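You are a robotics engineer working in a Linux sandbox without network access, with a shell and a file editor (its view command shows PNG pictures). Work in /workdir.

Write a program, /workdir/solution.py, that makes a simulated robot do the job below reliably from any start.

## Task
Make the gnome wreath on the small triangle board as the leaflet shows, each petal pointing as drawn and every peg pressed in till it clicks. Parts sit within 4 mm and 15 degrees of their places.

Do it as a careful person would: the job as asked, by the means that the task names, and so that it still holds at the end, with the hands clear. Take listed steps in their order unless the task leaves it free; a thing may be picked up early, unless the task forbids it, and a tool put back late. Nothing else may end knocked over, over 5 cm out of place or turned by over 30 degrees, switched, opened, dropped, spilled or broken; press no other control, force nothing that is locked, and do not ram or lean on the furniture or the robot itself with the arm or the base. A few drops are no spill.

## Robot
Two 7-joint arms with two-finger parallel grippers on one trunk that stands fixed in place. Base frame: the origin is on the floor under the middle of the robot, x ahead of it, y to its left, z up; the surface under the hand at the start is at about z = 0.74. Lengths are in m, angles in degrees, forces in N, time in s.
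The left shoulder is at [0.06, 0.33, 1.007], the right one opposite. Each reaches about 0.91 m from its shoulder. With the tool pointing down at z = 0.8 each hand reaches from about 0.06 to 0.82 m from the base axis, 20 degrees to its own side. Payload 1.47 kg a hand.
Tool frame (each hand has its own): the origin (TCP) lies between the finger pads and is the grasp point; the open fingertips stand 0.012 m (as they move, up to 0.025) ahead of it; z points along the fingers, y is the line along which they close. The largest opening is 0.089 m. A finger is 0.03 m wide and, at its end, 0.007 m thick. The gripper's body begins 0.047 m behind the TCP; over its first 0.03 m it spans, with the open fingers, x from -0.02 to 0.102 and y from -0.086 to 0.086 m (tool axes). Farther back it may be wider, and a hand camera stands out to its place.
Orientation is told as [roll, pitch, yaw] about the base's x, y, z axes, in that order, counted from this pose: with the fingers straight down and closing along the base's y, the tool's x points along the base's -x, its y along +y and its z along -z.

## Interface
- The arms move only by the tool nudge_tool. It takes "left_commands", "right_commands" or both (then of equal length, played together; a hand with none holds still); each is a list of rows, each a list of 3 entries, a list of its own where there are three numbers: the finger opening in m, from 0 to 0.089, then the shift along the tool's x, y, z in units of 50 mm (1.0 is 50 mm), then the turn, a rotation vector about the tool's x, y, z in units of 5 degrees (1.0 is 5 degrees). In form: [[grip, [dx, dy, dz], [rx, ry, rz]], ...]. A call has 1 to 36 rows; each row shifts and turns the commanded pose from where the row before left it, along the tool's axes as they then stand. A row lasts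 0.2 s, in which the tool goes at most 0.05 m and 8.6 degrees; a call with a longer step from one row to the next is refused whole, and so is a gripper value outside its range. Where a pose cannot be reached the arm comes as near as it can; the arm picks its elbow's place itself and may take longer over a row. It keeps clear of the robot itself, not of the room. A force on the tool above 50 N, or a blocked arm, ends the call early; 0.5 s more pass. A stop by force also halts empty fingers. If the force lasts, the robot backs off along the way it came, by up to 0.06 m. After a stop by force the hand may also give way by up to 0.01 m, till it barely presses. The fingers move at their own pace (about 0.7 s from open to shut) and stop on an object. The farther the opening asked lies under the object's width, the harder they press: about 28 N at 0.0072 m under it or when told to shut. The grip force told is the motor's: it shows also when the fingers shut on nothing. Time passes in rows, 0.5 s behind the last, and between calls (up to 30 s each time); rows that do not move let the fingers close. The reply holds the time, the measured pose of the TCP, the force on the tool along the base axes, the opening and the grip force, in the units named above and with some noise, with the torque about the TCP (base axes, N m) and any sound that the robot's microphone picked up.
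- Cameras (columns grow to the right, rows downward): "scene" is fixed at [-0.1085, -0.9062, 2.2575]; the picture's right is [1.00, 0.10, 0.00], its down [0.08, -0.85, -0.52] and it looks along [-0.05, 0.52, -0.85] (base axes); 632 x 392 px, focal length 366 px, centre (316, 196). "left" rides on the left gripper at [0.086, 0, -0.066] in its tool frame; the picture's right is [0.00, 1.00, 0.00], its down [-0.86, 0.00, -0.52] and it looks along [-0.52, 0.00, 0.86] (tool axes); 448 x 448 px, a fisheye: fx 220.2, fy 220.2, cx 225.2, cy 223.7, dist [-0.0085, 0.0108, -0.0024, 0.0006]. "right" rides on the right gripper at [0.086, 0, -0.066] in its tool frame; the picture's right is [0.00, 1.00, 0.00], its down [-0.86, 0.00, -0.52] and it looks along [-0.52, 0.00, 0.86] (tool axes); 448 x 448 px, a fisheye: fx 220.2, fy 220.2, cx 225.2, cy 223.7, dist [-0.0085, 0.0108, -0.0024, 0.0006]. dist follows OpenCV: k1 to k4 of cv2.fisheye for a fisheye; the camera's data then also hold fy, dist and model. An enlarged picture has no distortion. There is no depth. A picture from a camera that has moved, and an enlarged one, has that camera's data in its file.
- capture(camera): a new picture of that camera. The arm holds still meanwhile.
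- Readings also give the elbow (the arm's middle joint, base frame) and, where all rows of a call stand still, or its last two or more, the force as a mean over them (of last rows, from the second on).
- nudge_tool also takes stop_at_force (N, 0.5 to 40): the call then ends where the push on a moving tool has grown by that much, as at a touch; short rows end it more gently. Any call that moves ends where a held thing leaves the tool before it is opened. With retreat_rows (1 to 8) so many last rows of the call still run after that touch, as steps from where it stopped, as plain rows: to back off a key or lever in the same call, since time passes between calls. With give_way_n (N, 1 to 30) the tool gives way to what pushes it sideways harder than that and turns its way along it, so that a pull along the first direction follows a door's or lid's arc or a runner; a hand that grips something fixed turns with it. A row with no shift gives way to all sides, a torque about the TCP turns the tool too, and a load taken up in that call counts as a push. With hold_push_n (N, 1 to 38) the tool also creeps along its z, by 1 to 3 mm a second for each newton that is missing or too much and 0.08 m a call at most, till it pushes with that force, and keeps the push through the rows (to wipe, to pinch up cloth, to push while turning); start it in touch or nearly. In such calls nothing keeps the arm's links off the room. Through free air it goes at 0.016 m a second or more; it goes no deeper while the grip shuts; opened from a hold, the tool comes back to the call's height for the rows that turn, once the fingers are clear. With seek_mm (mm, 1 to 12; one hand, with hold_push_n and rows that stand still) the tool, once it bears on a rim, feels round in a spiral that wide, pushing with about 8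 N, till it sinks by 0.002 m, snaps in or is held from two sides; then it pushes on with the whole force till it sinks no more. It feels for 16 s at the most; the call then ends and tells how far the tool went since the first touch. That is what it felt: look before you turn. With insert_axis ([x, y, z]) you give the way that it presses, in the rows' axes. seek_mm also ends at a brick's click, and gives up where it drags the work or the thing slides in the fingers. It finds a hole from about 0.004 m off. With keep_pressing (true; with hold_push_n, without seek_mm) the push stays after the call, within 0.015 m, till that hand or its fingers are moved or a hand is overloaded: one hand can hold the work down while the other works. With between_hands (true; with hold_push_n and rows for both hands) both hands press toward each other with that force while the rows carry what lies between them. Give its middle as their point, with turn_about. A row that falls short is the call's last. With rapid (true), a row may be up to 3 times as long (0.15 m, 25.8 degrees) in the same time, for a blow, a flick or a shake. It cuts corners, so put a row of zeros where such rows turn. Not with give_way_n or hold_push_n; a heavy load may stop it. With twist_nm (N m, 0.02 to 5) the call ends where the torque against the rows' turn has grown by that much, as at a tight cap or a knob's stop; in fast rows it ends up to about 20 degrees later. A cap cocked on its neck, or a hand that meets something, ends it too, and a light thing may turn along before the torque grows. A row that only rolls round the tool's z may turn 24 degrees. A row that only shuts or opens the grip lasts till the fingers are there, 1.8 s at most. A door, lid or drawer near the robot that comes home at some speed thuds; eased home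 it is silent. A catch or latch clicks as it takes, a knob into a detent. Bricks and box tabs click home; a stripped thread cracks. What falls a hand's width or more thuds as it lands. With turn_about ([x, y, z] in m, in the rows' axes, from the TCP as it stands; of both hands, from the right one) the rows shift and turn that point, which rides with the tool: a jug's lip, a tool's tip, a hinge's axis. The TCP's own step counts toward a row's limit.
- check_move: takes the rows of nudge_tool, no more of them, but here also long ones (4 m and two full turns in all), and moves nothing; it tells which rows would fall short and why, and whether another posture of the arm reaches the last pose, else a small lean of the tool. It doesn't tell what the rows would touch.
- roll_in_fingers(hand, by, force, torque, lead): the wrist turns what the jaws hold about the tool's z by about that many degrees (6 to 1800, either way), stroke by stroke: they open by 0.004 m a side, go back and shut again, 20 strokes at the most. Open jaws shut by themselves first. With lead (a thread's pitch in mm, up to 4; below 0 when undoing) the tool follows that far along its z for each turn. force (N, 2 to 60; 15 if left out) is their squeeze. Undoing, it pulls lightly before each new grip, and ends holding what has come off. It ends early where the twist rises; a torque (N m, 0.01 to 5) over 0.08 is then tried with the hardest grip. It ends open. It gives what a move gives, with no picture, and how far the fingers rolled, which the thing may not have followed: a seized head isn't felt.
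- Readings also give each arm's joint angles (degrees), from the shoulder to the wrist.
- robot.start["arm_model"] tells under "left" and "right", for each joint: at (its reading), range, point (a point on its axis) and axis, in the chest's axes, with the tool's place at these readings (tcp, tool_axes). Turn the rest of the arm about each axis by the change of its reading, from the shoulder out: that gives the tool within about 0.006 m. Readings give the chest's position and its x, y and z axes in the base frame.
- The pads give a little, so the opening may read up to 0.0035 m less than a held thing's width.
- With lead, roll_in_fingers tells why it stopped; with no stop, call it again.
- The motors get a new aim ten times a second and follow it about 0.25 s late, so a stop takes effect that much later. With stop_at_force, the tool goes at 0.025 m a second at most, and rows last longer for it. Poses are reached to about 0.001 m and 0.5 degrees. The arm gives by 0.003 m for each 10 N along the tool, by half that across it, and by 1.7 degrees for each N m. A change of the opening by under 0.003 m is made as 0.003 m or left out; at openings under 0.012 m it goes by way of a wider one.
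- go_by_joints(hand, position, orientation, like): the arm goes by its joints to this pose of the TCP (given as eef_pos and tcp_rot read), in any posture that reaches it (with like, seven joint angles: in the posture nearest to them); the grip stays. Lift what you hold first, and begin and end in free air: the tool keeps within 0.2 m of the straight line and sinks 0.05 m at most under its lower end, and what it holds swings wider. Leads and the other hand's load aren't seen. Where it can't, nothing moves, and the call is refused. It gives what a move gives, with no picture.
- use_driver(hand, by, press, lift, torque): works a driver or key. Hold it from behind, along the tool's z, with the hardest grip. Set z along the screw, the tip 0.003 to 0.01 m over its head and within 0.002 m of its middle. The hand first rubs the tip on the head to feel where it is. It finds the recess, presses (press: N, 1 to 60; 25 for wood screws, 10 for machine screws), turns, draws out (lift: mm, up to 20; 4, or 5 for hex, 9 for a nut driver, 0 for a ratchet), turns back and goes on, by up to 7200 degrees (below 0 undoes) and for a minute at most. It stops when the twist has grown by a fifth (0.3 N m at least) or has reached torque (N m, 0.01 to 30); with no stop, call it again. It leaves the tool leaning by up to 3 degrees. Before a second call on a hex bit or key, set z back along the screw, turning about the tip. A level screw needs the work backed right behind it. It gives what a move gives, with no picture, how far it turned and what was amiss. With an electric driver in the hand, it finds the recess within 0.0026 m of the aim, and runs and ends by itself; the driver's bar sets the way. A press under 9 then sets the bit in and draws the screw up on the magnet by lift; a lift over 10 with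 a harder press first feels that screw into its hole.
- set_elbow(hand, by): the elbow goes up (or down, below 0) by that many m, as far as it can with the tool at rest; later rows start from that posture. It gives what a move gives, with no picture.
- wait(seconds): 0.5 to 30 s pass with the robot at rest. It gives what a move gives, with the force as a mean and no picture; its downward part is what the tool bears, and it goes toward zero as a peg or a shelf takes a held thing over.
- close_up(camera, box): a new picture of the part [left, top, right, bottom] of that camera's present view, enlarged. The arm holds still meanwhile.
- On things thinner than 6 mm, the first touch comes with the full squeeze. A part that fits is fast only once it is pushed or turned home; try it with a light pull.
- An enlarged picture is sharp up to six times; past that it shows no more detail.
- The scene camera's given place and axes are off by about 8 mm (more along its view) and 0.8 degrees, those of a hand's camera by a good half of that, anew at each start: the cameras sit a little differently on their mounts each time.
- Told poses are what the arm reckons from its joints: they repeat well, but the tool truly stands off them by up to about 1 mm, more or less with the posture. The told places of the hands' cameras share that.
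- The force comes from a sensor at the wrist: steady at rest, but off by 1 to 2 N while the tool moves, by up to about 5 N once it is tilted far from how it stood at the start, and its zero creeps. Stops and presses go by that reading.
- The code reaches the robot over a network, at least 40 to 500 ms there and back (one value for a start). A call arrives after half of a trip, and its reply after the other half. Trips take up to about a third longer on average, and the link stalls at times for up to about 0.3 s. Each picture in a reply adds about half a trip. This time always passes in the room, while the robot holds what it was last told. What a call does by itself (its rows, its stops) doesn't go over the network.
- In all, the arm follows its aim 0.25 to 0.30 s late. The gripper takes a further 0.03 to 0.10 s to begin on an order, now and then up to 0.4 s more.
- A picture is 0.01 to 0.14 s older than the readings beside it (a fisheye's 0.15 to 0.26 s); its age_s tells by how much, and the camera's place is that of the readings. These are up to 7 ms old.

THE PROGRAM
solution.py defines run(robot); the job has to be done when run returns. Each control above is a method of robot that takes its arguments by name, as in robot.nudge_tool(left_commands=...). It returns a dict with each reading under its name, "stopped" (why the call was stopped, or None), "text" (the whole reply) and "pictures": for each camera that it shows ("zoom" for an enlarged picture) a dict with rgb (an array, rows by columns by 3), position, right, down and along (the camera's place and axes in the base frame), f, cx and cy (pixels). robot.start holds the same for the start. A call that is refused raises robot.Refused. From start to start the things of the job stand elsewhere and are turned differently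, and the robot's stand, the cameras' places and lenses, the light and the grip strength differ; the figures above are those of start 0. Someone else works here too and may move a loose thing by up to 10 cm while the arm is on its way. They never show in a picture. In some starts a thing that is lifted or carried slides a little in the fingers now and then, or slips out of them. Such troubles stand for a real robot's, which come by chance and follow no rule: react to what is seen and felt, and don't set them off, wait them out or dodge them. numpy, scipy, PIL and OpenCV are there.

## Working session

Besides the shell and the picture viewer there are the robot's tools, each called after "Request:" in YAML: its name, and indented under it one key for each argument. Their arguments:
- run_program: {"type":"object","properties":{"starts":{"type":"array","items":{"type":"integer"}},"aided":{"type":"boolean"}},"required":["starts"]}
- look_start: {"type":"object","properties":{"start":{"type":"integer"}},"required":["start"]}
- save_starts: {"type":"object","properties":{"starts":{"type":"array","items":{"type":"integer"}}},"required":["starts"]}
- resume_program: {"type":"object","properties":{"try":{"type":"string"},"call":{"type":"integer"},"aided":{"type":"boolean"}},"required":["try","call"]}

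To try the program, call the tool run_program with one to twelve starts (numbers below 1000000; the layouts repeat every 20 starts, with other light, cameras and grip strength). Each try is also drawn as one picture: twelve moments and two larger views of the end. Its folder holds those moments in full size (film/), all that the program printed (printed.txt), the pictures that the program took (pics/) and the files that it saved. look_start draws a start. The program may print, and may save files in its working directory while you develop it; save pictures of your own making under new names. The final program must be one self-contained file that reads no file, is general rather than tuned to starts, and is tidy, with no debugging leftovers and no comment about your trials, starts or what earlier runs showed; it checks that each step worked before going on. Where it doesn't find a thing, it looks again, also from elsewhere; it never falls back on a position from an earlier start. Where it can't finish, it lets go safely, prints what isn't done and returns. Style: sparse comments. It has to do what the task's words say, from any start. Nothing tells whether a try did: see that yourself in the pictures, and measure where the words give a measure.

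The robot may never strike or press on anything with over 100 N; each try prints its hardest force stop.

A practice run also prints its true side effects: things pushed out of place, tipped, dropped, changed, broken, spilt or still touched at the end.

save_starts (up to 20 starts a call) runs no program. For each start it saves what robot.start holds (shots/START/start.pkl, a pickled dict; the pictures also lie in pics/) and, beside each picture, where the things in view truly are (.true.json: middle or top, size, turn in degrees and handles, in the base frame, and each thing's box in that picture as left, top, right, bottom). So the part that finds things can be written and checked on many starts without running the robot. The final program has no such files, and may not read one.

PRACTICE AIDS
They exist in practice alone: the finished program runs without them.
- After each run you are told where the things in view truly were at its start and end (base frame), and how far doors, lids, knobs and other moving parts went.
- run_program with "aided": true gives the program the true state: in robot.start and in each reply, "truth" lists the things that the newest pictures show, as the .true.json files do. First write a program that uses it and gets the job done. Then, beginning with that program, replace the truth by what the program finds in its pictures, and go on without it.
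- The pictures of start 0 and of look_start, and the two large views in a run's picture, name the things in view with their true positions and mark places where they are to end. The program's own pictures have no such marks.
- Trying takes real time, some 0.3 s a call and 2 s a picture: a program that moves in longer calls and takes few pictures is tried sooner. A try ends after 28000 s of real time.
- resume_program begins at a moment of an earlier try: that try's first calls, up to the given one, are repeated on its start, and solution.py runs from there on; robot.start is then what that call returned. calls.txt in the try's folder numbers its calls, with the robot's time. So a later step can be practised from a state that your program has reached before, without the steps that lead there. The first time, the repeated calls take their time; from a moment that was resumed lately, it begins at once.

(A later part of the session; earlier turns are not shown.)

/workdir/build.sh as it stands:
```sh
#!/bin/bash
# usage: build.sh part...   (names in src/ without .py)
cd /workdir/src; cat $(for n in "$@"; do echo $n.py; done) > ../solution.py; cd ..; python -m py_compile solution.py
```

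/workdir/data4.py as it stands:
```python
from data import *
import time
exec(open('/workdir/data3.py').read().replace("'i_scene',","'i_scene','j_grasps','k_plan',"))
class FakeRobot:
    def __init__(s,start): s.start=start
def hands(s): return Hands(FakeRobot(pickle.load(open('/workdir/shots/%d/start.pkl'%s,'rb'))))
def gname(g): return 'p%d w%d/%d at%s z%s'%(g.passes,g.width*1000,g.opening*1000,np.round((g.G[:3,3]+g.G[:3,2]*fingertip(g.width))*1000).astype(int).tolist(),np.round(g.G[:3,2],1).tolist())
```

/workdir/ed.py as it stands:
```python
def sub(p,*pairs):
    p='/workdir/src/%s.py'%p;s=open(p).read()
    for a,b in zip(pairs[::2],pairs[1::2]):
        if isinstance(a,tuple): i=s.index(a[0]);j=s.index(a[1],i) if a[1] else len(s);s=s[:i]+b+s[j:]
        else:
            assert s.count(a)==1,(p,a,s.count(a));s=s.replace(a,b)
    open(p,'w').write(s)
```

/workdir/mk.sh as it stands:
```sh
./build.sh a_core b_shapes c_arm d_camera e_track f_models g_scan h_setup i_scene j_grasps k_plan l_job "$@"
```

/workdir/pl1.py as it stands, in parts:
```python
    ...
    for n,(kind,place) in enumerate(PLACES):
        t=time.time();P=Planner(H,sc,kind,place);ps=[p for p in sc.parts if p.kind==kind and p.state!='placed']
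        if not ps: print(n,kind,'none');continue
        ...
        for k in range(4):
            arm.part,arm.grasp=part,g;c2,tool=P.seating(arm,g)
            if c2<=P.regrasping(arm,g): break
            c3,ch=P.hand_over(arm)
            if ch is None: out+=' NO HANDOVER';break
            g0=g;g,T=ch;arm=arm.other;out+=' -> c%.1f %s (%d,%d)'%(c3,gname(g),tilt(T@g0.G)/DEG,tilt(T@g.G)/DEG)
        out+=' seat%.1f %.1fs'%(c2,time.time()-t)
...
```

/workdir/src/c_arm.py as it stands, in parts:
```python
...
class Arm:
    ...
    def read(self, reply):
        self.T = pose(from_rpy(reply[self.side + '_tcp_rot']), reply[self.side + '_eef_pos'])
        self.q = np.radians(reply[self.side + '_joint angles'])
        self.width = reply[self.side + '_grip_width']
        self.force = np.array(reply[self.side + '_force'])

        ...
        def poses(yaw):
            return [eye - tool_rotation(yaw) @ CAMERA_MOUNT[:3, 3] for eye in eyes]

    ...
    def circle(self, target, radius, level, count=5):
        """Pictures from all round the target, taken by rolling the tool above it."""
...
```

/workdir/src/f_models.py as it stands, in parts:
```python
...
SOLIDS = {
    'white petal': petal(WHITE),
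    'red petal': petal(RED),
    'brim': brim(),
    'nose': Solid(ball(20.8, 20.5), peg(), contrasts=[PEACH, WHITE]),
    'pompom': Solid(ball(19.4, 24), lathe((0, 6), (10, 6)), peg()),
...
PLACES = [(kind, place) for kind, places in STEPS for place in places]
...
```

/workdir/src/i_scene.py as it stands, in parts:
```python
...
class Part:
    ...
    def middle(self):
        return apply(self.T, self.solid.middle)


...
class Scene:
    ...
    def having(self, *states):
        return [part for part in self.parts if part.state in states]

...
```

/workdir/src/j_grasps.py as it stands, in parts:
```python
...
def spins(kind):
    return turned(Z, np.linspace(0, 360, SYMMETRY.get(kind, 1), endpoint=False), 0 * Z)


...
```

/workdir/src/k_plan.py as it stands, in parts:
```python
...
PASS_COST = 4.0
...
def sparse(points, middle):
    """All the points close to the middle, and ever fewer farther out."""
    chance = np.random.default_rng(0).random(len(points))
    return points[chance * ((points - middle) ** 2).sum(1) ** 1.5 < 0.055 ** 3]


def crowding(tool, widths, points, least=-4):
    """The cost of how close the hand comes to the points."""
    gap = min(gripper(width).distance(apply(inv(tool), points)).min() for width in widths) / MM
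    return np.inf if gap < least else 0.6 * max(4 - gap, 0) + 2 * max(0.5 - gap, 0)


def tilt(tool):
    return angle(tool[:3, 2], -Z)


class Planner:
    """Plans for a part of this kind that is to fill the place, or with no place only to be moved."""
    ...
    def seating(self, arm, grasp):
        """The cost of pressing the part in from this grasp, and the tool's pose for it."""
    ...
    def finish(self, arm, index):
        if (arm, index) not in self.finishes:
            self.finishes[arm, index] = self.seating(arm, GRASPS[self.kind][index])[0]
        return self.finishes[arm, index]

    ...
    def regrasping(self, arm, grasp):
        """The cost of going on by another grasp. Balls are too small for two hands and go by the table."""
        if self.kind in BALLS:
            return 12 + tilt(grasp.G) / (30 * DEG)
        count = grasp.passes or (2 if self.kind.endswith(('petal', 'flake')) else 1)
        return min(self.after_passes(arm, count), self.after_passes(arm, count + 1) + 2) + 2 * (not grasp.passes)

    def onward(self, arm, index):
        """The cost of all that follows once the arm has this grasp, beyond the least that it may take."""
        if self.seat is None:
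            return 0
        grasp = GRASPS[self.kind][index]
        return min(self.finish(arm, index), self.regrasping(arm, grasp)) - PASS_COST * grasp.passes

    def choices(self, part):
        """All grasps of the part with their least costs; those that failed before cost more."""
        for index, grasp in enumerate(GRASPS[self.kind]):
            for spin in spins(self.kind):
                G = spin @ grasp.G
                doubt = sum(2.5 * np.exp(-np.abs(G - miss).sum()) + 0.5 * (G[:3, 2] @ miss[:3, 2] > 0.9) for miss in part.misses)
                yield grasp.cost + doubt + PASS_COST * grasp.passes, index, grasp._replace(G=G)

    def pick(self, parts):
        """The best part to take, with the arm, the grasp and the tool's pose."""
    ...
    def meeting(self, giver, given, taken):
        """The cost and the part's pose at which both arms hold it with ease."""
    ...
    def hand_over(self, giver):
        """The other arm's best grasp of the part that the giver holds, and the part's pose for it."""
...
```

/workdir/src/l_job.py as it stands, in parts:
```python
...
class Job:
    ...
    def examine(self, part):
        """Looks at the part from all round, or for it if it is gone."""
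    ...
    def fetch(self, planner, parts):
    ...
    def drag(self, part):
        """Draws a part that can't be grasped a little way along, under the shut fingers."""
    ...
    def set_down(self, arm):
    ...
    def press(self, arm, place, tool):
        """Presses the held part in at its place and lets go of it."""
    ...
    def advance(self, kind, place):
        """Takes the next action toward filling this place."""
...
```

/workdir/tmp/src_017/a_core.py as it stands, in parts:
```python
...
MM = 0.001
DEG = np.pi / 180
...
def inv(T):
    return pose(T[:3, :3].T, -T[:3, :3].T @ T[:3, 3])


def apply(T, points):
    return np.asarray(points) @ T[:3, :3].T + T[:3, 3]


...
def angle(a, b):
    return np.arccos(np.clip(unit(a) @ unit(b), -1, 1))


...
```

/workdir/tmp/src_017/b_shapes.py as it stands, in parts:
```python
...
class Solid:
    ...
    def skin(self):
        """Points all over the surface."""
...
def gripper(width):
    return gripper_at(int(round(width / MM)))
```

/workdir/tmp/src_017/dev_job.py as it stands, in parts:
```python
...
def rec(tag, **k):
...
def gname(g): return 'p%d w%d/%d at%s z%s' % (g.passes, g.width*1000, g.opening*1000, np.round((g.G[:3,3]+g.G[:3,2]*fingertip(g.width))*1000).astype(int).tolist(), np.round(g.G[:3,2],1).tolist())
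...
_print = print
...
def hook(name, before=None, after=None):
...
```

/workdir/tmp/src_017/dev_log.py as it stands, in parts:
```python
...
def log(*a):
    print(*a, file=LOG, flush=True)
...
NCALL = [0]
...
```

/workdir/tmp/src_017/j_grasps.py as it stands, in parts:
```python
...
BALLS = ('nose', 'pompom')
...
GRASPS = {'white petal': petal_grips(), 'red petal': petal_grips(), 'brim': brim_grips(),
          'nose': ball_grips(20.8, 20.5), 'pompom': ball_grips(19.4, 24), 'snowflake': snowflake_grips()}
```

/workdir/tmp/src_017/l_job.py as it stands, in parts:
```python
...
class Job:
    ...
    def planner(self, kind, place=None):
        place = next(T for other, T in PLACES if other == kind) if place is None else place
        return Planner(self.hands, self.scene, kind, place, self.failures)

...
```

```bash
cd /workdir && cat > tmp/e2.py <<'EOF'
from ed import sub
sub('l_job',
("    def fetch(self, planner, parts):", "    def pick(self, part"),
'''    def fetch(self, planner, parts):
        """Takes the next action toward holding one of the parts, or toward making room to grasp it."""
        choice = planner.pick(parts)[1]
        for other in self.scene.having('loose'):
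            if choice is None and other not in parts and self.scene.gap_to(other, [(parts[0].kind, parts[0].T)]) < 0.03:
                choice = Planner(self.hands, self.scene, other.kind).pick([other])[1]
        part, arm, grasp, tool = choice or (parts[0], None, None, None)
        if not part.examined:
            self.examine(part)
        elif grasp is None or (len(part.misses) > 5 and part.state == 'loose'):
            self.drag(part)
        else:
            self.pick(part, arm, grasp, inv(part.T) @ tool)

''',
"part.empty_grips += arm.width < 3 * MM", "part.empty_grips += arm.width < 3 * MM and part.state != 'held'",
"self.scene.gap_to(part, [(kind, place)]) < gap]", "self.scene.gap_to(part, [(kind, self.scene.board @ place)]) < gap]")
sub('i_scene',
'''    def gap_to(self, part, places):
        """How far the part lies from under what will stand at these places."""
        cover = np.vstack([apply(self.board @ place, SOLIDS[kind].skin[::4]) for kind, place in places])
''','''    def wreath(self):
        return [(kind, self.board @ place) for kind, place in PLACES]

    def gap_to(self, part, others):
        """How far, seen from above, the part lies from parts of these kinds and poses."""
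        cover = np.vstack([apply(T, SOLIDS[kind].skin[::4]) for kind, T in others])
''')
sub('k_plan', "self.scene.gap_to(part, PLACES)", "self.scene.gap_to(part, self.scene.wreath())",
"[(SOLIDS[kind], scene.board @ place) for kind, place in PLACES]", "[(SOLIDS[kind], T) for kind, T in scene.wreath()]")
sub('dev_job',
"hook('set_down', lambda j, arm, p:", "hook('drag', lambda j, p: log('DRAG', p.kind, p.middle.round(3)))\nhook('set_down', lambda j, arm:",
"hook('tamp', lambda j, arm, p: log('TAMP'))", "hook('tamp', lambda j, p: log('TAMP', p.kind))",
"    log('!!', *a); _print('#%d' % NCALL[0], *a)\n", "    log('!!', *a); _print('#%d' % NCALL[0], str(a[0]).replace('; trying again', ''))\n",
"SETBACKS = [0]; MAXSET = 8", "SETBACKS = [0]; MAXSET = 14",
"_run = run\n", '''def final_look(j):
    views = j.circle(apply(j.scene.board, [0, -0.05, 0]), 0.2)
    rec('final', views=views, scene=j.scene)
_wind = Job.wind_up
def wind_up(j):
    if not any(a.part for a in j.hands): final_look(j)
    _wind(j)
Job.wind_up = wind_up
_run = run
''')
EOF
python tmp/e2.py && sed -i 's/P=Planner(H,sc,kind,place);/P=Planner(H,sc,kind,place,[]);/' pl1.py pl2.py && sed -i 's/arm.part,arm.grasp=part,g;/arm.part,arm.grasp,arm.width=part,g,.7*g.width;/' pl1.py && export OMP_NUM_THREADS=1 OPENBLAS_NUM_THREADS=1 && (timeout 500 python pl1.py 1 4 10 18 19 > tmp/o1.txt 2>&1 & timeout 500 python pl1.py 2 9 13 15 > tmp/o2.txt 2>&1; wait); cat tmp/o1.txt tmp/o2.txt | sed -e 's/, /,/g' | cut -c1-230
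```

```text
layout 1
9 brim loose c10.1 l p1 w31/47 at[0,0,24] z[0.0,0.0,1.0] tilt8 -> c2.5 p0 w31/47 at[-35,0,11] z[0.0,0.0,-1.0] (90,90) seat0.0 0.6s
10 nose loose c22.0 l p1 w41/57 at[-10,0,20] z[-1.0,0.0,-0.0] tilt7 NO HANDOVER seatinf 6.2s
12 white loose c14.0 r p0 w17/26 at[-5,0,6] z[0.0,0.0,-1.0] tilt36 seat0.5 0.3s
0r:0.0 1r:0.0 2r:0.0 3r:0.0 4r:0.0 5r:0.0 6r:0.0 7r:0.0 8r:0.2 11r:0.0 13l:0.0 14l:0.0 15l:3.0 16l:3.0 17l:3.3 18l:0.5 19l:0.0
layout 4
10 nose loose c-15.7 l p0 w41/57 at[-1,-4,16] z[-0.2,-0.7,-0.7] tilt18 seat3.0 5.4s
11 white loose c10.1 r p1 w11/27 at[48,10,33] z[-0.2,1.0,-0.1] tilt10 -> c0.2 p0 w17/33 at[-5,0,6] z[0.0,0.0,-1.0] (50,50) seat0.0 0.4s
12 white loose c14.0 r p2 w17/33 at[-4,0,11] z[-0.4,0.0,0.9] tilt4 -> c4.1 p1 w11/27 at[40,0,30] z[-0.9,0.0,-0.4] (44,44) -> c0.5 p0 w17/33 at[-5,0,6] z[0.0,0.0,-1.0] (43,43) seat0.0 1.0s
17 red p loose c17.2 l p2 w17/33 at[-4,0,11] z[-0.4,0.0,0.9] tilt11 -> c7.1 p1 w11/27 at[40,0,30] z[-0.9,0.0,-0.4] (44,44) -> c3.5 p0 w25/41 at[2,0,6] z[0.0,0.0,-1.0] (43,43) seat0.1 1.3s
18 pompo loose c15.2 l p0 w38/54 at[-1,-5,21] z[-0.2,-0.8,-0.5] tilt36 seat5.1 3.3s
19 snowf loose c6.0 l p0 w14/30 at[0,0,5] z[0.0,0.0,-1.0] tilt0 seat0.0 0.3s
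0r:0.0 1r:0.0 2r:0.0 3r:0.0 4r:0.1 5r:0.6 6r:1.0 7r:2.1 8r:2.3 9l:0.0 13l:0.0 14l:0.0 15l:3.8 16l:5.3
layout 10
0 white loose c-14.9 r p1 w11/27 at[48,-10,33] z[-0.2,-1.0,-0.1] tilt13 -> c0.6 p0 w17/33 at[-5,0,6] z[0.0,0.0,-1.0] (68,68) seat0.0 0.8s
1 white loose c-2.6 r p2 w17/26 at[-5,0,10] z[-0.7,0.0,0.7] tilt23 -> c4.1 p1 w11/27 at[48,10,33] z[-0.2,1.0,-0.1] (43,43) -> c0.3 p0 w17/33 at[-5,0,6] z[0.0,0.0,-1.0] (68,68) seat0.0 0.7s
10 nose loose c23.5 l p1 w41/57 at[-1,-6,22] z[-0.2,-0.9,0.3] tilt18 NO HANDOVER seatinf 5.3s
12 white loose c10.1 r p1 w11/27 at[48,-10,33] z[-0.2,-1.0,-0.1] tilt11 -> c0.6 p0 w17/33 at[-5,0,6] z[0.0,0.0,-1.0] (68,68) seat0.0 0.2s
17 red p loose c12.2 l p0 w25/41 at[2,0,6] z[0.0,0.0,-1.0] tilt34 seat0.1 0.5s
2r:0.2 3r:0.0 4r:0.8 5r:0.2 6r:1.1 7r:1.3 8r:2.2 9l:0.0 11r:2.3 13l:0.0 14l:0.0 15l:3.5 16l:4.8 18l:0.5 19l:0.0
layout 18
0 white loose c-17.1 r p0 w17/33 at[-5,0,6] z[0.0,0.0,-1.0] tilt33 seat0.0 0.7s
1 white loose c-13.0 r p1 w11/27 at[48,-10,33] z[-0.2,-1.0,-0.1] tilt10 -> c0.6 p0 w17/33 at[-5,0,6] z[0.0,0.0,-1.0] (68,68) seat0.0 0.4s
11 white loose c21.6 r p0 w17/33 at[-5,0,6] z[0.0,0.0,-1.0] tilt30 seat0.0 0.3s
12 white petal none
17 red p loose c18.2 l p1 w11/27 at[46,3,33] z[-0.7,0.6,-0.3] tilt35 -> c3.9 p0 w25/41 at[2,0,6] z[0.0,0.0,-1.0] (66,66) seat0.6 0.5s
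19 snowf loose c6.0 l p0 w14/30 at[0,0,5] z[0.0,0.0,-1.0] tilt2 seat0.0 0.3s
2r:0.5 3r:0.0 4r:2.1 5r:0.2 6r:1.1 7r:2.3 8r:3.2 9l:0.0 10l:0.9 13l:0.0 14l:0.0 15l:3.5 16l:4.8 18l:0.5
layout 19
0 white loose c-12.6 l p1 w11/27 at[48,-10,33] z[-0.2,-1.0,-0.1] tilt9 -> c0.2 p0 w17/33 at[-5,0,6] z[0.0,0.0,-1.0] (50,50) seat0.0 1.9s
1 white loose c-12.0 r p1 w11/27 at[48,-10,33] z[-0.2,-1.0,-0.1] tilt10 -> c3.6 p0 w17/33 at[-2,0,6] z[0.3,0.0,-0.9] (44,44) seat2.5 1.1s
12 white loose c10.6 r p1 w11/27 at[48,-10,33] z[-0.2,-1.0,-0.1] tilt6 -> c0.6 p0 w17/33 at[-5,0,6] z[0.0,0.0,-1.0] (68,68) seat0.0 0.2s
17 red p loose c21.6 l p1 w11/27 at[48,10,33] z[-0.2,1.0,-0.1] tilt14 -> c5.5 p0 w25/41 at[2,0,6] z[0.0,0.0,-1.0] (68,68) seat0.1 0.7s
19 snowf loose c11.6 l p1 w44/60 at[0,0,4] z[0.0,0.0,1.0] tilt1 -> c2.8 p0 w14/30 at[0,0,5] z[0.0,0.0,-1.0] (90,90) seat0.0 0.6s
2r:0.0 3r:0.0 4r:0.0 5r:0.0 6r:0.0 7r:0.0 8r:0.0 9l:0.0 10l:0.5 11r:0.0 13l:0.0 14l:0.0 15l:3.0 16l:6.3 18l:0.5
layout 2
0 white loose c-15.9 r p1 w11/27 at[48,-10,33] z[-0.2,-1.0,-0.1] tilt11 -> c0.6 p0 w17/33 at[-5,0,6] z[0.0,0.0,-1.0] (68,68) seat0.0 1.9s
1 white loose c-15.0 r p1 w11/27 at[48,-10,33] z[-0.2,-1.0,-0.1] tilt11 -> c0.6 p0 w17/33 at[-5,0,6] z[0.0,0.0,-1.0] (68,68) seat0.0 0.4s
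12 white loose c15.4 r p2 w17/33 at[-4,0,11] z[-0.4,0.0,0.9] tilt15 -> c4.1 p1 w11/27 at[40,0,30] z[-0.9,0.0,-0.4] (44,44) -> c0.5 p0 w17/33 at[-5,0,6] z[0.0,0.0,-1.0] (43,43) seat0.0 1.1s
16 red p loose c15.0 l p1 w11/27 at[51,10,34] z[0.2,1.0,0.1] tilt26 -> c11.2 p2 w17/33 at[-4,0,11] z[-0.4,0.0,0.9] (52,52) -> c7.1 p1 w11/27 at[40,0,30] z[-0.9,0.0,-0.4] (44,44) -> c4.0 p0 w25/41 at[2,0,6] z[0.0,0.0,-1.0] (43,43) 
17 red petal none
2r:0.0 3r:0.0 4r:0.0 5r:0.0 6r:0.3 7r:0.0 8r:0.8 9l:0.0 10l:0.8 11r:1.4 13l:0.0 14l:0.0 15l:3.1 18l:0.5 19l:0.0
layout 9
0 white loose c-15.5 r p1 w11/27 at[48,-10,33] z[-0.2,-1.0,-0.1] tilt8 -> c0.6 p0 w17/33 at[-5,0,6] z[0.0,0.0,-1.0] (68,68) seat0.0 0.8s
12 white loose c15.7 r p2 w17/33 at[-4,0,11] z[-0.4,0.0,0.9] tilt9 -> c4.1 p1 w11/27 at[40,0,30] z[-0.9,0.0,-0.4] (44,44) -> c0.5 p0 w17/33 at[-5,0,6] z[0.0,0.0,-1.0] (43,43) seat0.0 0.9s
15 red p loose c9.0 l p0 w25/41 at[2,0,6] z[0.0,0.0,-1.0] tilt4 seat0.0 0.3s
16 red p loose c13.1 l p1 w11/27 at[48,10,33] z[-0.2,1.0,-0.1] tilt10 -> c5.5 p0 w25/41 at[2,0,6] z[0.0,0.0,-1.0] (68,68) seat0.0 1.2s
17 red p loose c15.4 l p1 w11/27 at[48,10,33] z[-0.2,1.0,-0.1] tilt10 -> c5.3 p0 w25/41 at[2,0,6] z[0.0,0.0,-1.0] (68,68) seat0.1 1.3s
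1r:0.0 2r:0.1 3r:0.0 4r:0.4 5r:0.2 6r:0.2 7r:0.5 8r:2.3 9l:0.0 10l:1.0 11r:1.8 13l:0.0 14l:0.7 18l:0.8 19l:0.0
layout 13
0 white loose c-15.9 r p1 w11/27 at[48,-10,33] z[-0.2,-1.0,-0.1] tilt11 -> c0.6 p0 w17/33 at[-5,0,6] z[0.0,0.0,-1.0] (68,68) seat0.0 0.8s
11 white loose c14.0 r p2 w17/33 at[-4,0,11] z[-0.4,0.0,0.9] tilt2 -> c4.1 p1 w11/27 at[40,0,30] z[-0.9,0.0,-0.4] (44,44) -> c0.5 p0 w17/33 at[-5,0,6] z[0.0,0.0,-1.0] (43,43) seat0.0 0.9s
12 white loose c14.4 r p2 w17/33 at[-4,0,11] z[-0.4,0.0,0.9] tilt2 -> c4.1 p1 w11/27 at[40,0,30] z[-0.9,0.0,-0.4] (44,44) -> c0.5 p0 w17/33 at[-5,0,6] z[0.0,0.0,-1.0] (43,43) seat0.0 0.8s
16 red p loose c15.0 l p1 w11/27 at[51,10,34] z[0.2,1.0,0.1] tilt14 -> c11.0 p2 w17/33 at[5,0,7] z[1.0,0.0,0.2] (40,40) -> c7.0 p1 w11/27 at[51,10,34] z[0.2,1.0,0.1] (40,40) -> c11.0 p2 w17/33 at[5,0,7] z[1.0,0.0,0.2] (40,40) -> c
17 red p loose c21.4 l p1 w11/20 at[33,8,27] z[-0.5,0.9,-0.2] tilt21 -> c11.1 p2 w17/33 at[-5,0,10] z[-0.7,0.0,0.7] (39,39) -> c7.1 p1 w11/27 at[48,10,33] z[-0.2,1.0,-0.1] (43,43) -> c5.5 p0 w25/41 at[2,0,6] z[0.0,0.0,-1.0] (68,68
19 snowf loose c6.0 l p0 w14/30 at[0,0,5] z[0.0,0.0,-1.0] tilt0 seat0.0 0.2s
1r:0.0 2r:0.0 3r:0.0 4r:0.0 5r:0.0 6r:0.0 7r:0.2 8r:0.6 9l:0.0 10l:0.9 13l:0.0 14l:0.0 15l:3.0 18l:0.9
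layout 15
0 white loose c-19.4 r p0 w17/33 at[-5,0,6] z[0.0,0.0,-1.0] tilt9 seat0.0 0.7s
1 white loose c-15.0 r p1 w11/27 at[48,-10,33] z[-0.2,-1.0,-0.1] tilt12 -> c0.6 p0 w17/33 at[-5,0,6] z[0.0,0.0,-1.0] (68,68) seat0.0 0.4s
2 white loose c-12.1 r p1 w11/27 at[48,-10,33] z[-0.2,-1.0,-0.1] tilt10 -> c0.6 p0 w17/33 at[-5,0,6] z[0.0,0.0,-1.0] (68,68) seat0.0 0.6s
8 white loose c10.1 r p1 w11/27 at[51,-10,34] z[0.2,-1.0,0.1] tilt13 -> c3.5 p0 w17/33 at[-2,0,6] z[0.3,0.0,-0.9] (52,52) seat2.3 0.3s
11 white loose c12.0 r p1 w11/20 at[48,-10,33] z[-0.2,-1.0,-0.1] tilt11 -> c0.6 p0 w17/33 at[-5,0,6] z[0.0,0.0,-1.0] (68,68) seat0.0 0.3s
12 white loose c15.9 r p1 w11/27 at[48,4,33] z[-0.2,1.0,-0.1] tilt17 -> c0.2 p0 w17/33 at[-5,0,6] z[0.0,0.0,-1.0] (50,50) seat0.0 0.3s
17 red p loose c15.7 l p1 w11/20 at[36,9,28] z[-0.2,1.0,-0.1] tilt11 -> c11.2 p2 w17/33 at[5,0,4] z[0.9,0.0,-0.3] (48,48) -> c7.1 p1 w11/27 at[51,10,34] z[0.2,1.0,0.1] (41,41) -> c11.1 p2 w17/33 at[5,0,7] z[1.0,0.0,0.2] (40,40) ->
3r:0.0 4r:0.0 5r:0.1 6r:0.0 7r:0.7 9l:0.0 10l:0.9 13l:0.0 14l:0.0 15l:3.0 16l:3.9 18l:0.9 19l:0.0
```

```bash
cd /workdir && cat > tmp/e3.py <<'EOF'
from ed import sub
sub('k_plan',
'''def cheapest(options, rate):
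    """The best of some (least cost, option) pairs, given a slow rating of what else each costs."""
    best = np.inf, None
''','''def cheapest(options, rate, limit=np.inf):
    """The best of some (least cost, option) pairs under the limit, given a slow rating of what else each costs."""
    best = limit, None
''',
'''class Planner:
''','''def clash(kind, given, width, taken):
    """The cost of how close two hands on one part come. Balls are too small for two."""
    if kind in BALLS or angle(given.G[:3, 2], taken.G[:3, 2]) < 65 * DEG:
        return np.inf
    holding, opened = (sparse(apply(given.G, gripper(w).skin), SOLIDS[kind].middle) for w in (width, given.width + 10 * MM))
    shut = 0.6 * taken.width
    return max(crowding(taken.G, [taken.opening, shut], holding, least=0.5), crowding(taken.G, [shut], opened, least=0))


@lru_cache(maxsize=None)
def usual_clash(kind, first, second):
    given, taken = GRASPS[kind][first], GRASPS[kind][second]
    return min(clash(kind, given, 0.7 * given.width, taken._replace(G=spin @ taken.G)) for spin in spins(kind))


def starting_anew(grasp):
    """The cost of setting the part down and picking it up again."""
    return 13 + tilt(grasp.G) / (45 * DEG)


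class Planner:
''',
"        self.finishes = {}\n", "        self.onward = lru_cache(maxsize=None)(self.cost_onward)\n",
("    def finish(self, arm, index):", "    def choices(self, part):"),
'''    def cost_onward(self, arm, index, passes=2):
        """What follows once the arm has this grasp costs so much more than its least count of hand-overs."""
        if self.seat is None:
            return 0
        grasps = GRASPS[self.kind]

        def rate(taken, limit):
            cost = self.onward(arm.other, taken, passes - 1)
            return cost + (usual_clash(self.kind, index, taken) if cost < limit else 0), None

        options = [(PASS_COST * (1 + taken.passes) + taken.cost, k) for k, taken in enumerate(grasps) if taken.passes < passes]
        limit = min(self.seating(arm, grasps[index])[0], starting_anew(grasps[index]))
        return cheapest([] if self.kind in BALLS else options, rate, limit)[0] - PASS_COST * grasps[index].passes

    def seat_is_free(self):
        return any(self.onward(arm, k, 0) < 10 for k, grasp in enumerate(GRASPS[self.kind]) if not grasp.passes for arm in self.hands)

    def rank(self, part, parts):
        """Loose parts go first, above all from the wreath's room, unless racked ones hem them in."""
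        if part.state == 'racked':
            return 0
        racked = [(other.kind, other.T) for other in parts if other.state == 'racked']
        if self.scene.gap_to(part, self.scene.wreath()) < 0.02:
            return -20 - 2 * part.examined
        return (6 if racked and self.scene.gap_to(part, racked) < 0.03 else -14) - 2 * part.examined

''',
"            rank = 0 if part.state == 'racked' else 6 - 2 * part.examined - 26 * (self.scene.gap_to(part, self.scene.wreath()) < 0.02)\n",
"            rank = self.rank(part, parts)\n",
("    def hand_over(self, giver):", None),
'''    def hand_over(self, giver, limit):
        """The other arm's best grasp of the part that the giver holds, and the part's pose for it."""
        def rate(option, limit):
            index, grasp = option
            cost = clash(self.kind, giver.grasp, giver.width, grasp)
            if cost < limit:
                cost += self.onward(giver.other, index)
            if cost >= limit:
                return np.inf, None
            strain, T = self.meeting(giver, giver.grasp, grasp)
            return cost + strain, (grasp, T)

        return cheapest([(PASS_COST + cost, (index, grasp)) for cost, index, grasp in self.choices(giver.part)], rate, limit)[1]
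''')
sub('j_grasps', "((0.55, 10, 0), (0.55, 4, 1.5), (0.4, 9, 1))", "((0.55, 10, 0), (0.55, 4, 1.5), (0.4, 9, 1), (0.68, 8, 0.7))")
sub('l_job',
("            if tool is not None and cost <= planner.regrasping", "    def advance("),
'''            anew = starting_anew(holder.grasp) + 3
            choice = planner.hand_over(holder, min(cost - 2, anew))
            if choice is not None:
                return self.hand_over(holder, *choice)
            if cost < anew:
                return self.press(holder, place, tool)
        return self.set_down(holder)

''')
EOF
python tmp/e3.py && python - <<'EOF'
s=open('/workdir/pl1.py').read()
s=s.replace("""            if c2<=P.regrasping(arm,g): break
            c3,ch=P.hand_over(arm)
            if ch is None: out+=' NO HANDOVER';break
""","""            ch=P.hand_over(arm,min(c2-2,starting_anew(g)+3));c3=0
            if ch is None: out+=' SETDOWN'*bool(c2>starting_anew(g)+3);break
""").replace("' -> c%.1f %s (%d,%d)'%(c3,gname(g),","' -> %s (%d,%d)'%(gname(g),")
open('/workdir/pl1.py','w').write(s)
EOF
export OMP_NUM_THREADS=1 OPENBLAS_NUM_THREADS=1 && (timeout 500 python pl1.py 1 4 10 18 19 > tmp/o1.txt 2>&1 & timeout 500 python pl1.py 2 9 13 15 > tmp/o2.txt 2>&1; wait); cat tmp/o1.txt tmp/o2.txt | grep -v "^[0-9]*[rl]:" | sed -e 's/, /,/g' -e 's/ z\[[^]]*\]//g' -e 's/ loose//' | cut -c1-200
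```

```text
layout 1
0 white c-8.5 r p0 w17/33 at[-2,0,6] tilt13 seat2.3 1.8s
9 brim c-8.5 l p1 w31/47 at[0,0,24] tilt8 -> p0 w31/47 at[-35,0,11] (90,90) seat0.0 0.8s
10 nose c2.0 l p1 w41/57 at[-10,0,20] tilt7 SETDOWN seatinf 5.0s
layout 4
0 white c-9.9 r p1 w11/27 at[48,10,33] tilt10 -> p0 w17/33 at[-5,0,6] (50,50) seat0.0 0.7s
1 white c-6.0 r p2 w17/33 at[-4,0,11] tilt4 -> p1 w11/27 at[40,0,30] (44,44) -> p0 w17/33 at[-5,0,6] (43,43) seat0.0 1.2s
10 nose c-15.7 l p0 w41/57 at[-1,-4,16] tilt18 seat3.0 4.6s
13 red p c-5.9 l p2 w17/33 at[-4,0,11] tilt11 -> p1 w11/27 at[40,0,30] (44,44) -> p0 w17/33 at[-5,0,6] (43,43) seat0.0 1.2s
18 pompo c-4.8 l p0 w38/54 at[-1,-5,21] tilt36 seat5.1 2.9s
19 snowf c-14.0 l p0 w14/30 at[0,0,5] tilt0 seat0.0 0.2s
layout 10
0 white c-14.9 r p1 w11/27 at[48,-10,33] tilt13 -> p0 w17/33 at[-5,0,6] (68,68) seat0.0 0.7s
1 white c-9.9 r p1 w11/27 at[48,-10,33] tilt11 -> p0 w17/33 at[-5,0,6] (68,68) seat0.0 0.6s
2 white c-2.4 r p2 w17/26 at[-5,0,10] tilt23 -> p1 w11/27 at[48,10,33] (43,43) -> p0 w17/33 at[-5,0,6] (68,68) seat0.2 0.8s
10 nose c3.0 l p1 w41/57 at[-2,-7,28] tilt13 SETDOWN seatinf 4.3s
13 red p c-12.6 l p0 w17/33 at[-5,0,6] tilt36 seat0.0 0.2s
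layout 18
0 white c-17.1 r p0 w17/33 at[-5,0,6] tilt33 seat0.0 0.8s
1 white c-13.0 r p1 w11/27 at[48,-10,33] tilt10 -> p0 w17/33 at[-5,0,6] (68,68) seat0.0 0.5s
11 white c1.6 r p0 w17/33 at[-5,0,6] tilt30 seat0.0 0.4s
12 white petal none
13 red p c-9.2 l p1 w11/27 at[58,8,38] tilt8 -> p0 w17/33 at[-5,0,6] (68,68) seat0.0 0.3s
19 snowf c-14.0 l p0 w14/30 at[0,0,5] tilt2 seat0.0 0.2s
layout 19
0 white c-12.6 l p1 w11/27 at[48,-10,33] tilt9 -> p0 w17/33 at[-5,0,6] (50,50) seat0.0 2.0s
1 white c-12.5 r p1 w11/27 at[48,-10,33] tilt10 -> p0 w17/33 at[-2,0,6] (44,44) seat2.5 1.9s
12 white c-9.4 r p1 w11/27 at[48,-10,33] tilt6 -> p0 w17/33 at[-5,0,6] (68,68) seat0.0 0.2s
17 red p c-2.8 l p1 w11/27 at[58,8,38] tilt14 -> p0 w25/41 at[2,0,6] (68,68) seat0.1 1.5s
19 snowf c-6.6 l p1 w44/60 at[0,0,4] tilt1 -> p0 w14/30 at[0,0,5] (90,90) seat0.0 1.1s
layout 2
0 white c-15.9 r p1 w11/27 at[48,-10,33] tilt11 -> p0 w17/33 at[-5,0,6] (68,68) seat0.0 1.5s
1 white c-15.0 r p1 w11/27 at[48,-10,33] tilt11 -> p0 w17/33 at[-5,0,6] (68,68) seat0.0 0.4s
2 white c-4.6 r p2 w17/33 at[-4,0,11] tilt15 -> p1 w11/27 at[40,0,30] (44,44) -> p0 w17/33 at[-5,0,6] (43,43) seat0.0 1.8s
16 red p c-4.0 l p1 w11/27 at[58,8,38] tilt10 -> p0 w25/41 at[2,0,6] (43,43) seat0.5 4.5s
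17 red petal none
layout 9
0 white c-15.5 r p1 w11/27 at[48,-10,33] tilt8 -> p0 w17/33 at[-5,0,6] (68,68) seat0.0 0.8s
1 white c-4.3 r p2 w17/33 at[-4,0,11] tilt9 -> p1 w11/27 at[40,0,30] (44,44) -> p0 w17/33 at[-5,0,6] (43,43) seat0.0 1.2s
13 red p c-9.9 l p1 w11/27 at[48,10,33] tilt10 -> p0 w17/33 at[-5,0,6] (68,68) seat0.0 0.3s
15 red p c-11.0 l p0 w25/41 at[2,0,6] tilt4 seat0.0 0.3s
17 red p c-3.9 l p1 w11/27 at[58,8,38] tilt10 -> p0 w25/41 at[2,0,6] (68,68) seat0.1 1.7s
layout 13
0 white c-15.9 r p1 w11/27 at[48,-10,33] tilt11 -> p0 w17/33 at[-5,0,6] (68,68) seat0.0 0.7s
1 white c-5.6 r p2 w17/33 at[-4,0,11] tilt2 -> p1 w11/27 at[40,0,30] (44,44) -> p0 w17/33 at[-5,0,6] (43,43) seat0.0 1.2s
7 white c-6.0 r p2 w17/33 at[-4,0,11] tilt2 -> p1 w11/27 at[40,0,30] (44,44) -> p0 w17/33 at[-5,0,6] (43,43) seat0.0 1.0s
13 red p c-6.8 l p1 w11/27 at[48,4,33] tilt19 -> p0 w17/33 at[-5,0,6] (68,68) seat0.0 0.7s
14 red p c-0.2 l p1 w11/20 at[33,8,27] tilt21 -> p0 w17/33 at[-5,0,6] (67,67) seat0.0 1.1s
19 snowf c-14.0 l p0 w14/30 at[0,0,5] tilt0 seat0.0 0.2s
layout 15
0 white c-19.4 r p0 w17/33 at[-5,0,6] tilt9 seat0.0 0.6s
1 white c-15.1 r p1 w11/27 at[58,-8,38] tilt12 -> p0 w17/33 at[-5,0,6] (68,68) seat0.0 0.4s
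2 white c-12.1 r p1 w11/27 at[48,-10,33] tilt10 -> p0 w17/33 at[-5,0,6] (68,68) seat0.0 0.7s
4 white c-8.0 r p1 w11/20 at[48,-10,33] tilt11 -> p0 w17/33 at[-5,0,6] (68,68) seat0.0 0.4s
6 white c-8.0 r p1 w11/27 at[48,-10,33] tilt15 -> p0 w17/33 at[-5,0,6] (68,68) seat0.0 0.6s
12 white c-4.1 r p1 w11/27 at[48,4,33] tilt17 -> p0 w17/33 at[-5,0,6] (50,50) seat0.0 2.4s
15 red p c-2.4 l p1 w11/20 at[58,8,38] tilt26 -> p0 w25/41 at[2,0,6] (68,68) seat0.0 1.5s
```

```bash
cd /workdir && ./mk.sh dev_log dev_job dev_special && python -c "import solution" && python -m pyflakes solution.py 2>/dev/null | head
```

```text
(no output)
```

Request:
run_program:
  starts: [19,10]

```text
start 19: the program ran to its end; ended at 964 s after 518 calls; force stops 0; side effects: none; picture: runs/018_start19/film.png
truly, at the start (base frame, m): white peg petal middle [0.445, -0.259, 0.768], turned -178.0 degrees; white peg petal middle [0.459, -0.35, 0.782], turned -90.0 degrees; white peg petal middle [0.513, -0.35, 0.782], turned -90.0 degrees; white peg petal middle [0.567, -0.35, 0.782], turned -90.0 degrees; white peg petal middle [0.628, -0.252, 0.768], turned -167.0 degrees; white peg petal middle [0.716, -0.369, 0.76], turned 66.0 degrees; white peg petal middle [0.432, -0.457, 0.782], turned -90.0 degrees; white peg petal middle [0.486, -0.457, 0.782], turned -90.0 degrees; white peg petal middle [0.54, -0.457, 0.782], turned -90.0 degrees; white peg petal middle [0.594, -0.457, 0.782], turned -90.0 degrees; white peg petal middle [0.648, -0.457, 0.782], turned -90.0 degrees; red peg petal middle [0.42, 0.32, 0.782], turned -90.0 degrees; red peg petal middle [0.48, 0.32, 0.782], turned -90.0 degrees; red peg petal middle [0.54, 0.32, 0.782], turned -90.0 degrees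; red peg petal middle [0.6, 0.32, 0.782], turned -90.0 degrees; red peg petal middle [0.674, 0.304, 0.771], turned 166.0 degrees
truly, at the end (base frame, m): white peg petal middle [0.445, -0.259, 0.768], turned -178.0 degrees; white peg petal middle [0.459, -0.35, 0.782], turned -91.0 degrees; white peg petal middle [0.513, -0.35, 0.782], turned -91.0 degrees; white peg petal middle [0.567, -0.35, 0.782], turned -91.0 degrees; white peg petal middle [0.628, -0.252, 0.768], turned -167.0 degrees; white peg petal middle [0.716, -0.369, 0.76], turned 66.0 degrees; white peg petal middle [0.432, -0.457, 0.782], turned -91.0 degrees; white peg petal middle [0.486, -0.457, 0.782], turned -91.0 degrees; white peg petal middle [0.54, -0.457, 0.782], turned -91.0 degrees; white peg petal middle [0.594, -0.457, 0.782], turned -91.0 degrees; white peg petal middle [0.648, -0.457, 0.782], turned -91.0 degrees; red peg petal middle [0.591, 0.026, 0.781], turned -98.0 degrees; red peg petal middle [0.54, 0.027, 0.781], turned -90.0 degrees; red peg petal middle [0.564, 0.066, 0.781], turned -90.0 degrees; red peg petal middle [0.6, 0.32, 0.782], turned -91.0 degrees; red peg petal middle [0.665, 0.301, 0.77], turned 163.0 degrees
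#126 the brim didn't find its hole
#240 the right hand met something on its way in
#320 the red petal slipped out
#518 The wreath is done.

start 10: the program ran to its end; ended at 757 s after 396 calls; force stops 0; side effects: none; picture: runs/018_start10/film.png
truly, at the start (base frame, m): white peg petal middle [0.255, -0.4, 0.782], turned -90.0 degrees; white peg petal middle [0.309, -0.4, 0.782], turned -90.0 degrees; white peg petal middle [0.363, -0.4, 0.782], turned -90.0 degrees; white peg petal middle [0.33, -0.311, 0.769], turned 164.0 degrees; white peg petal middle [0.471, -0.4, 0.782], turned -90.0 degrees; white peg petal middle [0.547, -0.33, 0.761], turned 143.0 degrees; white peg petal middle [0.282, -0.507, 0.782], turned -90.0 degrees; white peg petal middle [0.336, -0.507, 0.782], turned -90.0 degrees; white peg petal middle [0.39, -0.507, 0.782], turned -90.0 degrees; white peg petal middle [0.444, -0.507, 0.782], turned -90.0 degrees; white peg petal middle [0.555, -0.496, 0.768], turned -28.0 degrees; red peg petal middle [0.27, 0.27, 0.782], turned -90.0 degrees; red peg petal middle [0.33, 0.27, 0.782], turned -90.0 degrees; red peg petal middle [0.39, 0.27, 0.782], turned -90.0 degrees; red peg petal middle [0.45, 0.27, 0.782], turned -90.0 degrees; red peg petal middle [0.609, 0.261, 0.743], turned -113.0 degrees
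truly, at the end (base frame, m): white peg petal middle [0.255, -0.4, 0.782], turned -90.0 degrees; white peg petal middle [0.309, -0.4, 0.782], turned -91.0 degrees; white peg petal middle [0.363, -0.4, 0.782], turned -91.0 degrees; white peg petal middle [0.33, -0.311, 0.768], turned 164.0 degrees; white peg petal middle [0.471, -0.4, 0.782], turned -91.0 degrees; white peg petal middle [0.547, -0.33, 0.761], turned 143.0 degrees; white peg petal middle [0.282, -0.507, 0.782], turned -90.0 degrees; white peg petal middle [0.336, -0.507, 0.782], turned -91.0 degrees; white peg petal middle [0.39, -0.507, 0.782], turned -91.0 degrees; white peg petal middle [0.444, -0.507, 0.782], turned -91.0 degrees; white peg petal middle [0.555, -0.496, 0.768], turned -28.0 degrees; red peg petal middle [0.27, 0.27, 0.782], turned -90.0 degrees; red peg petal middle [0.33, 0.27, 0.782], turned -90.0 degrees; red peg petal middle [0.39, -0.031, 0.781], turned -90.0 degrees; red peg petal middle [0.437, -0.031, 0.781], turned -92.0 degrees; red peg petal middle [0.413, 0.009, 0.781], turned -90.0 degrees
#396 The wreath is done.
```

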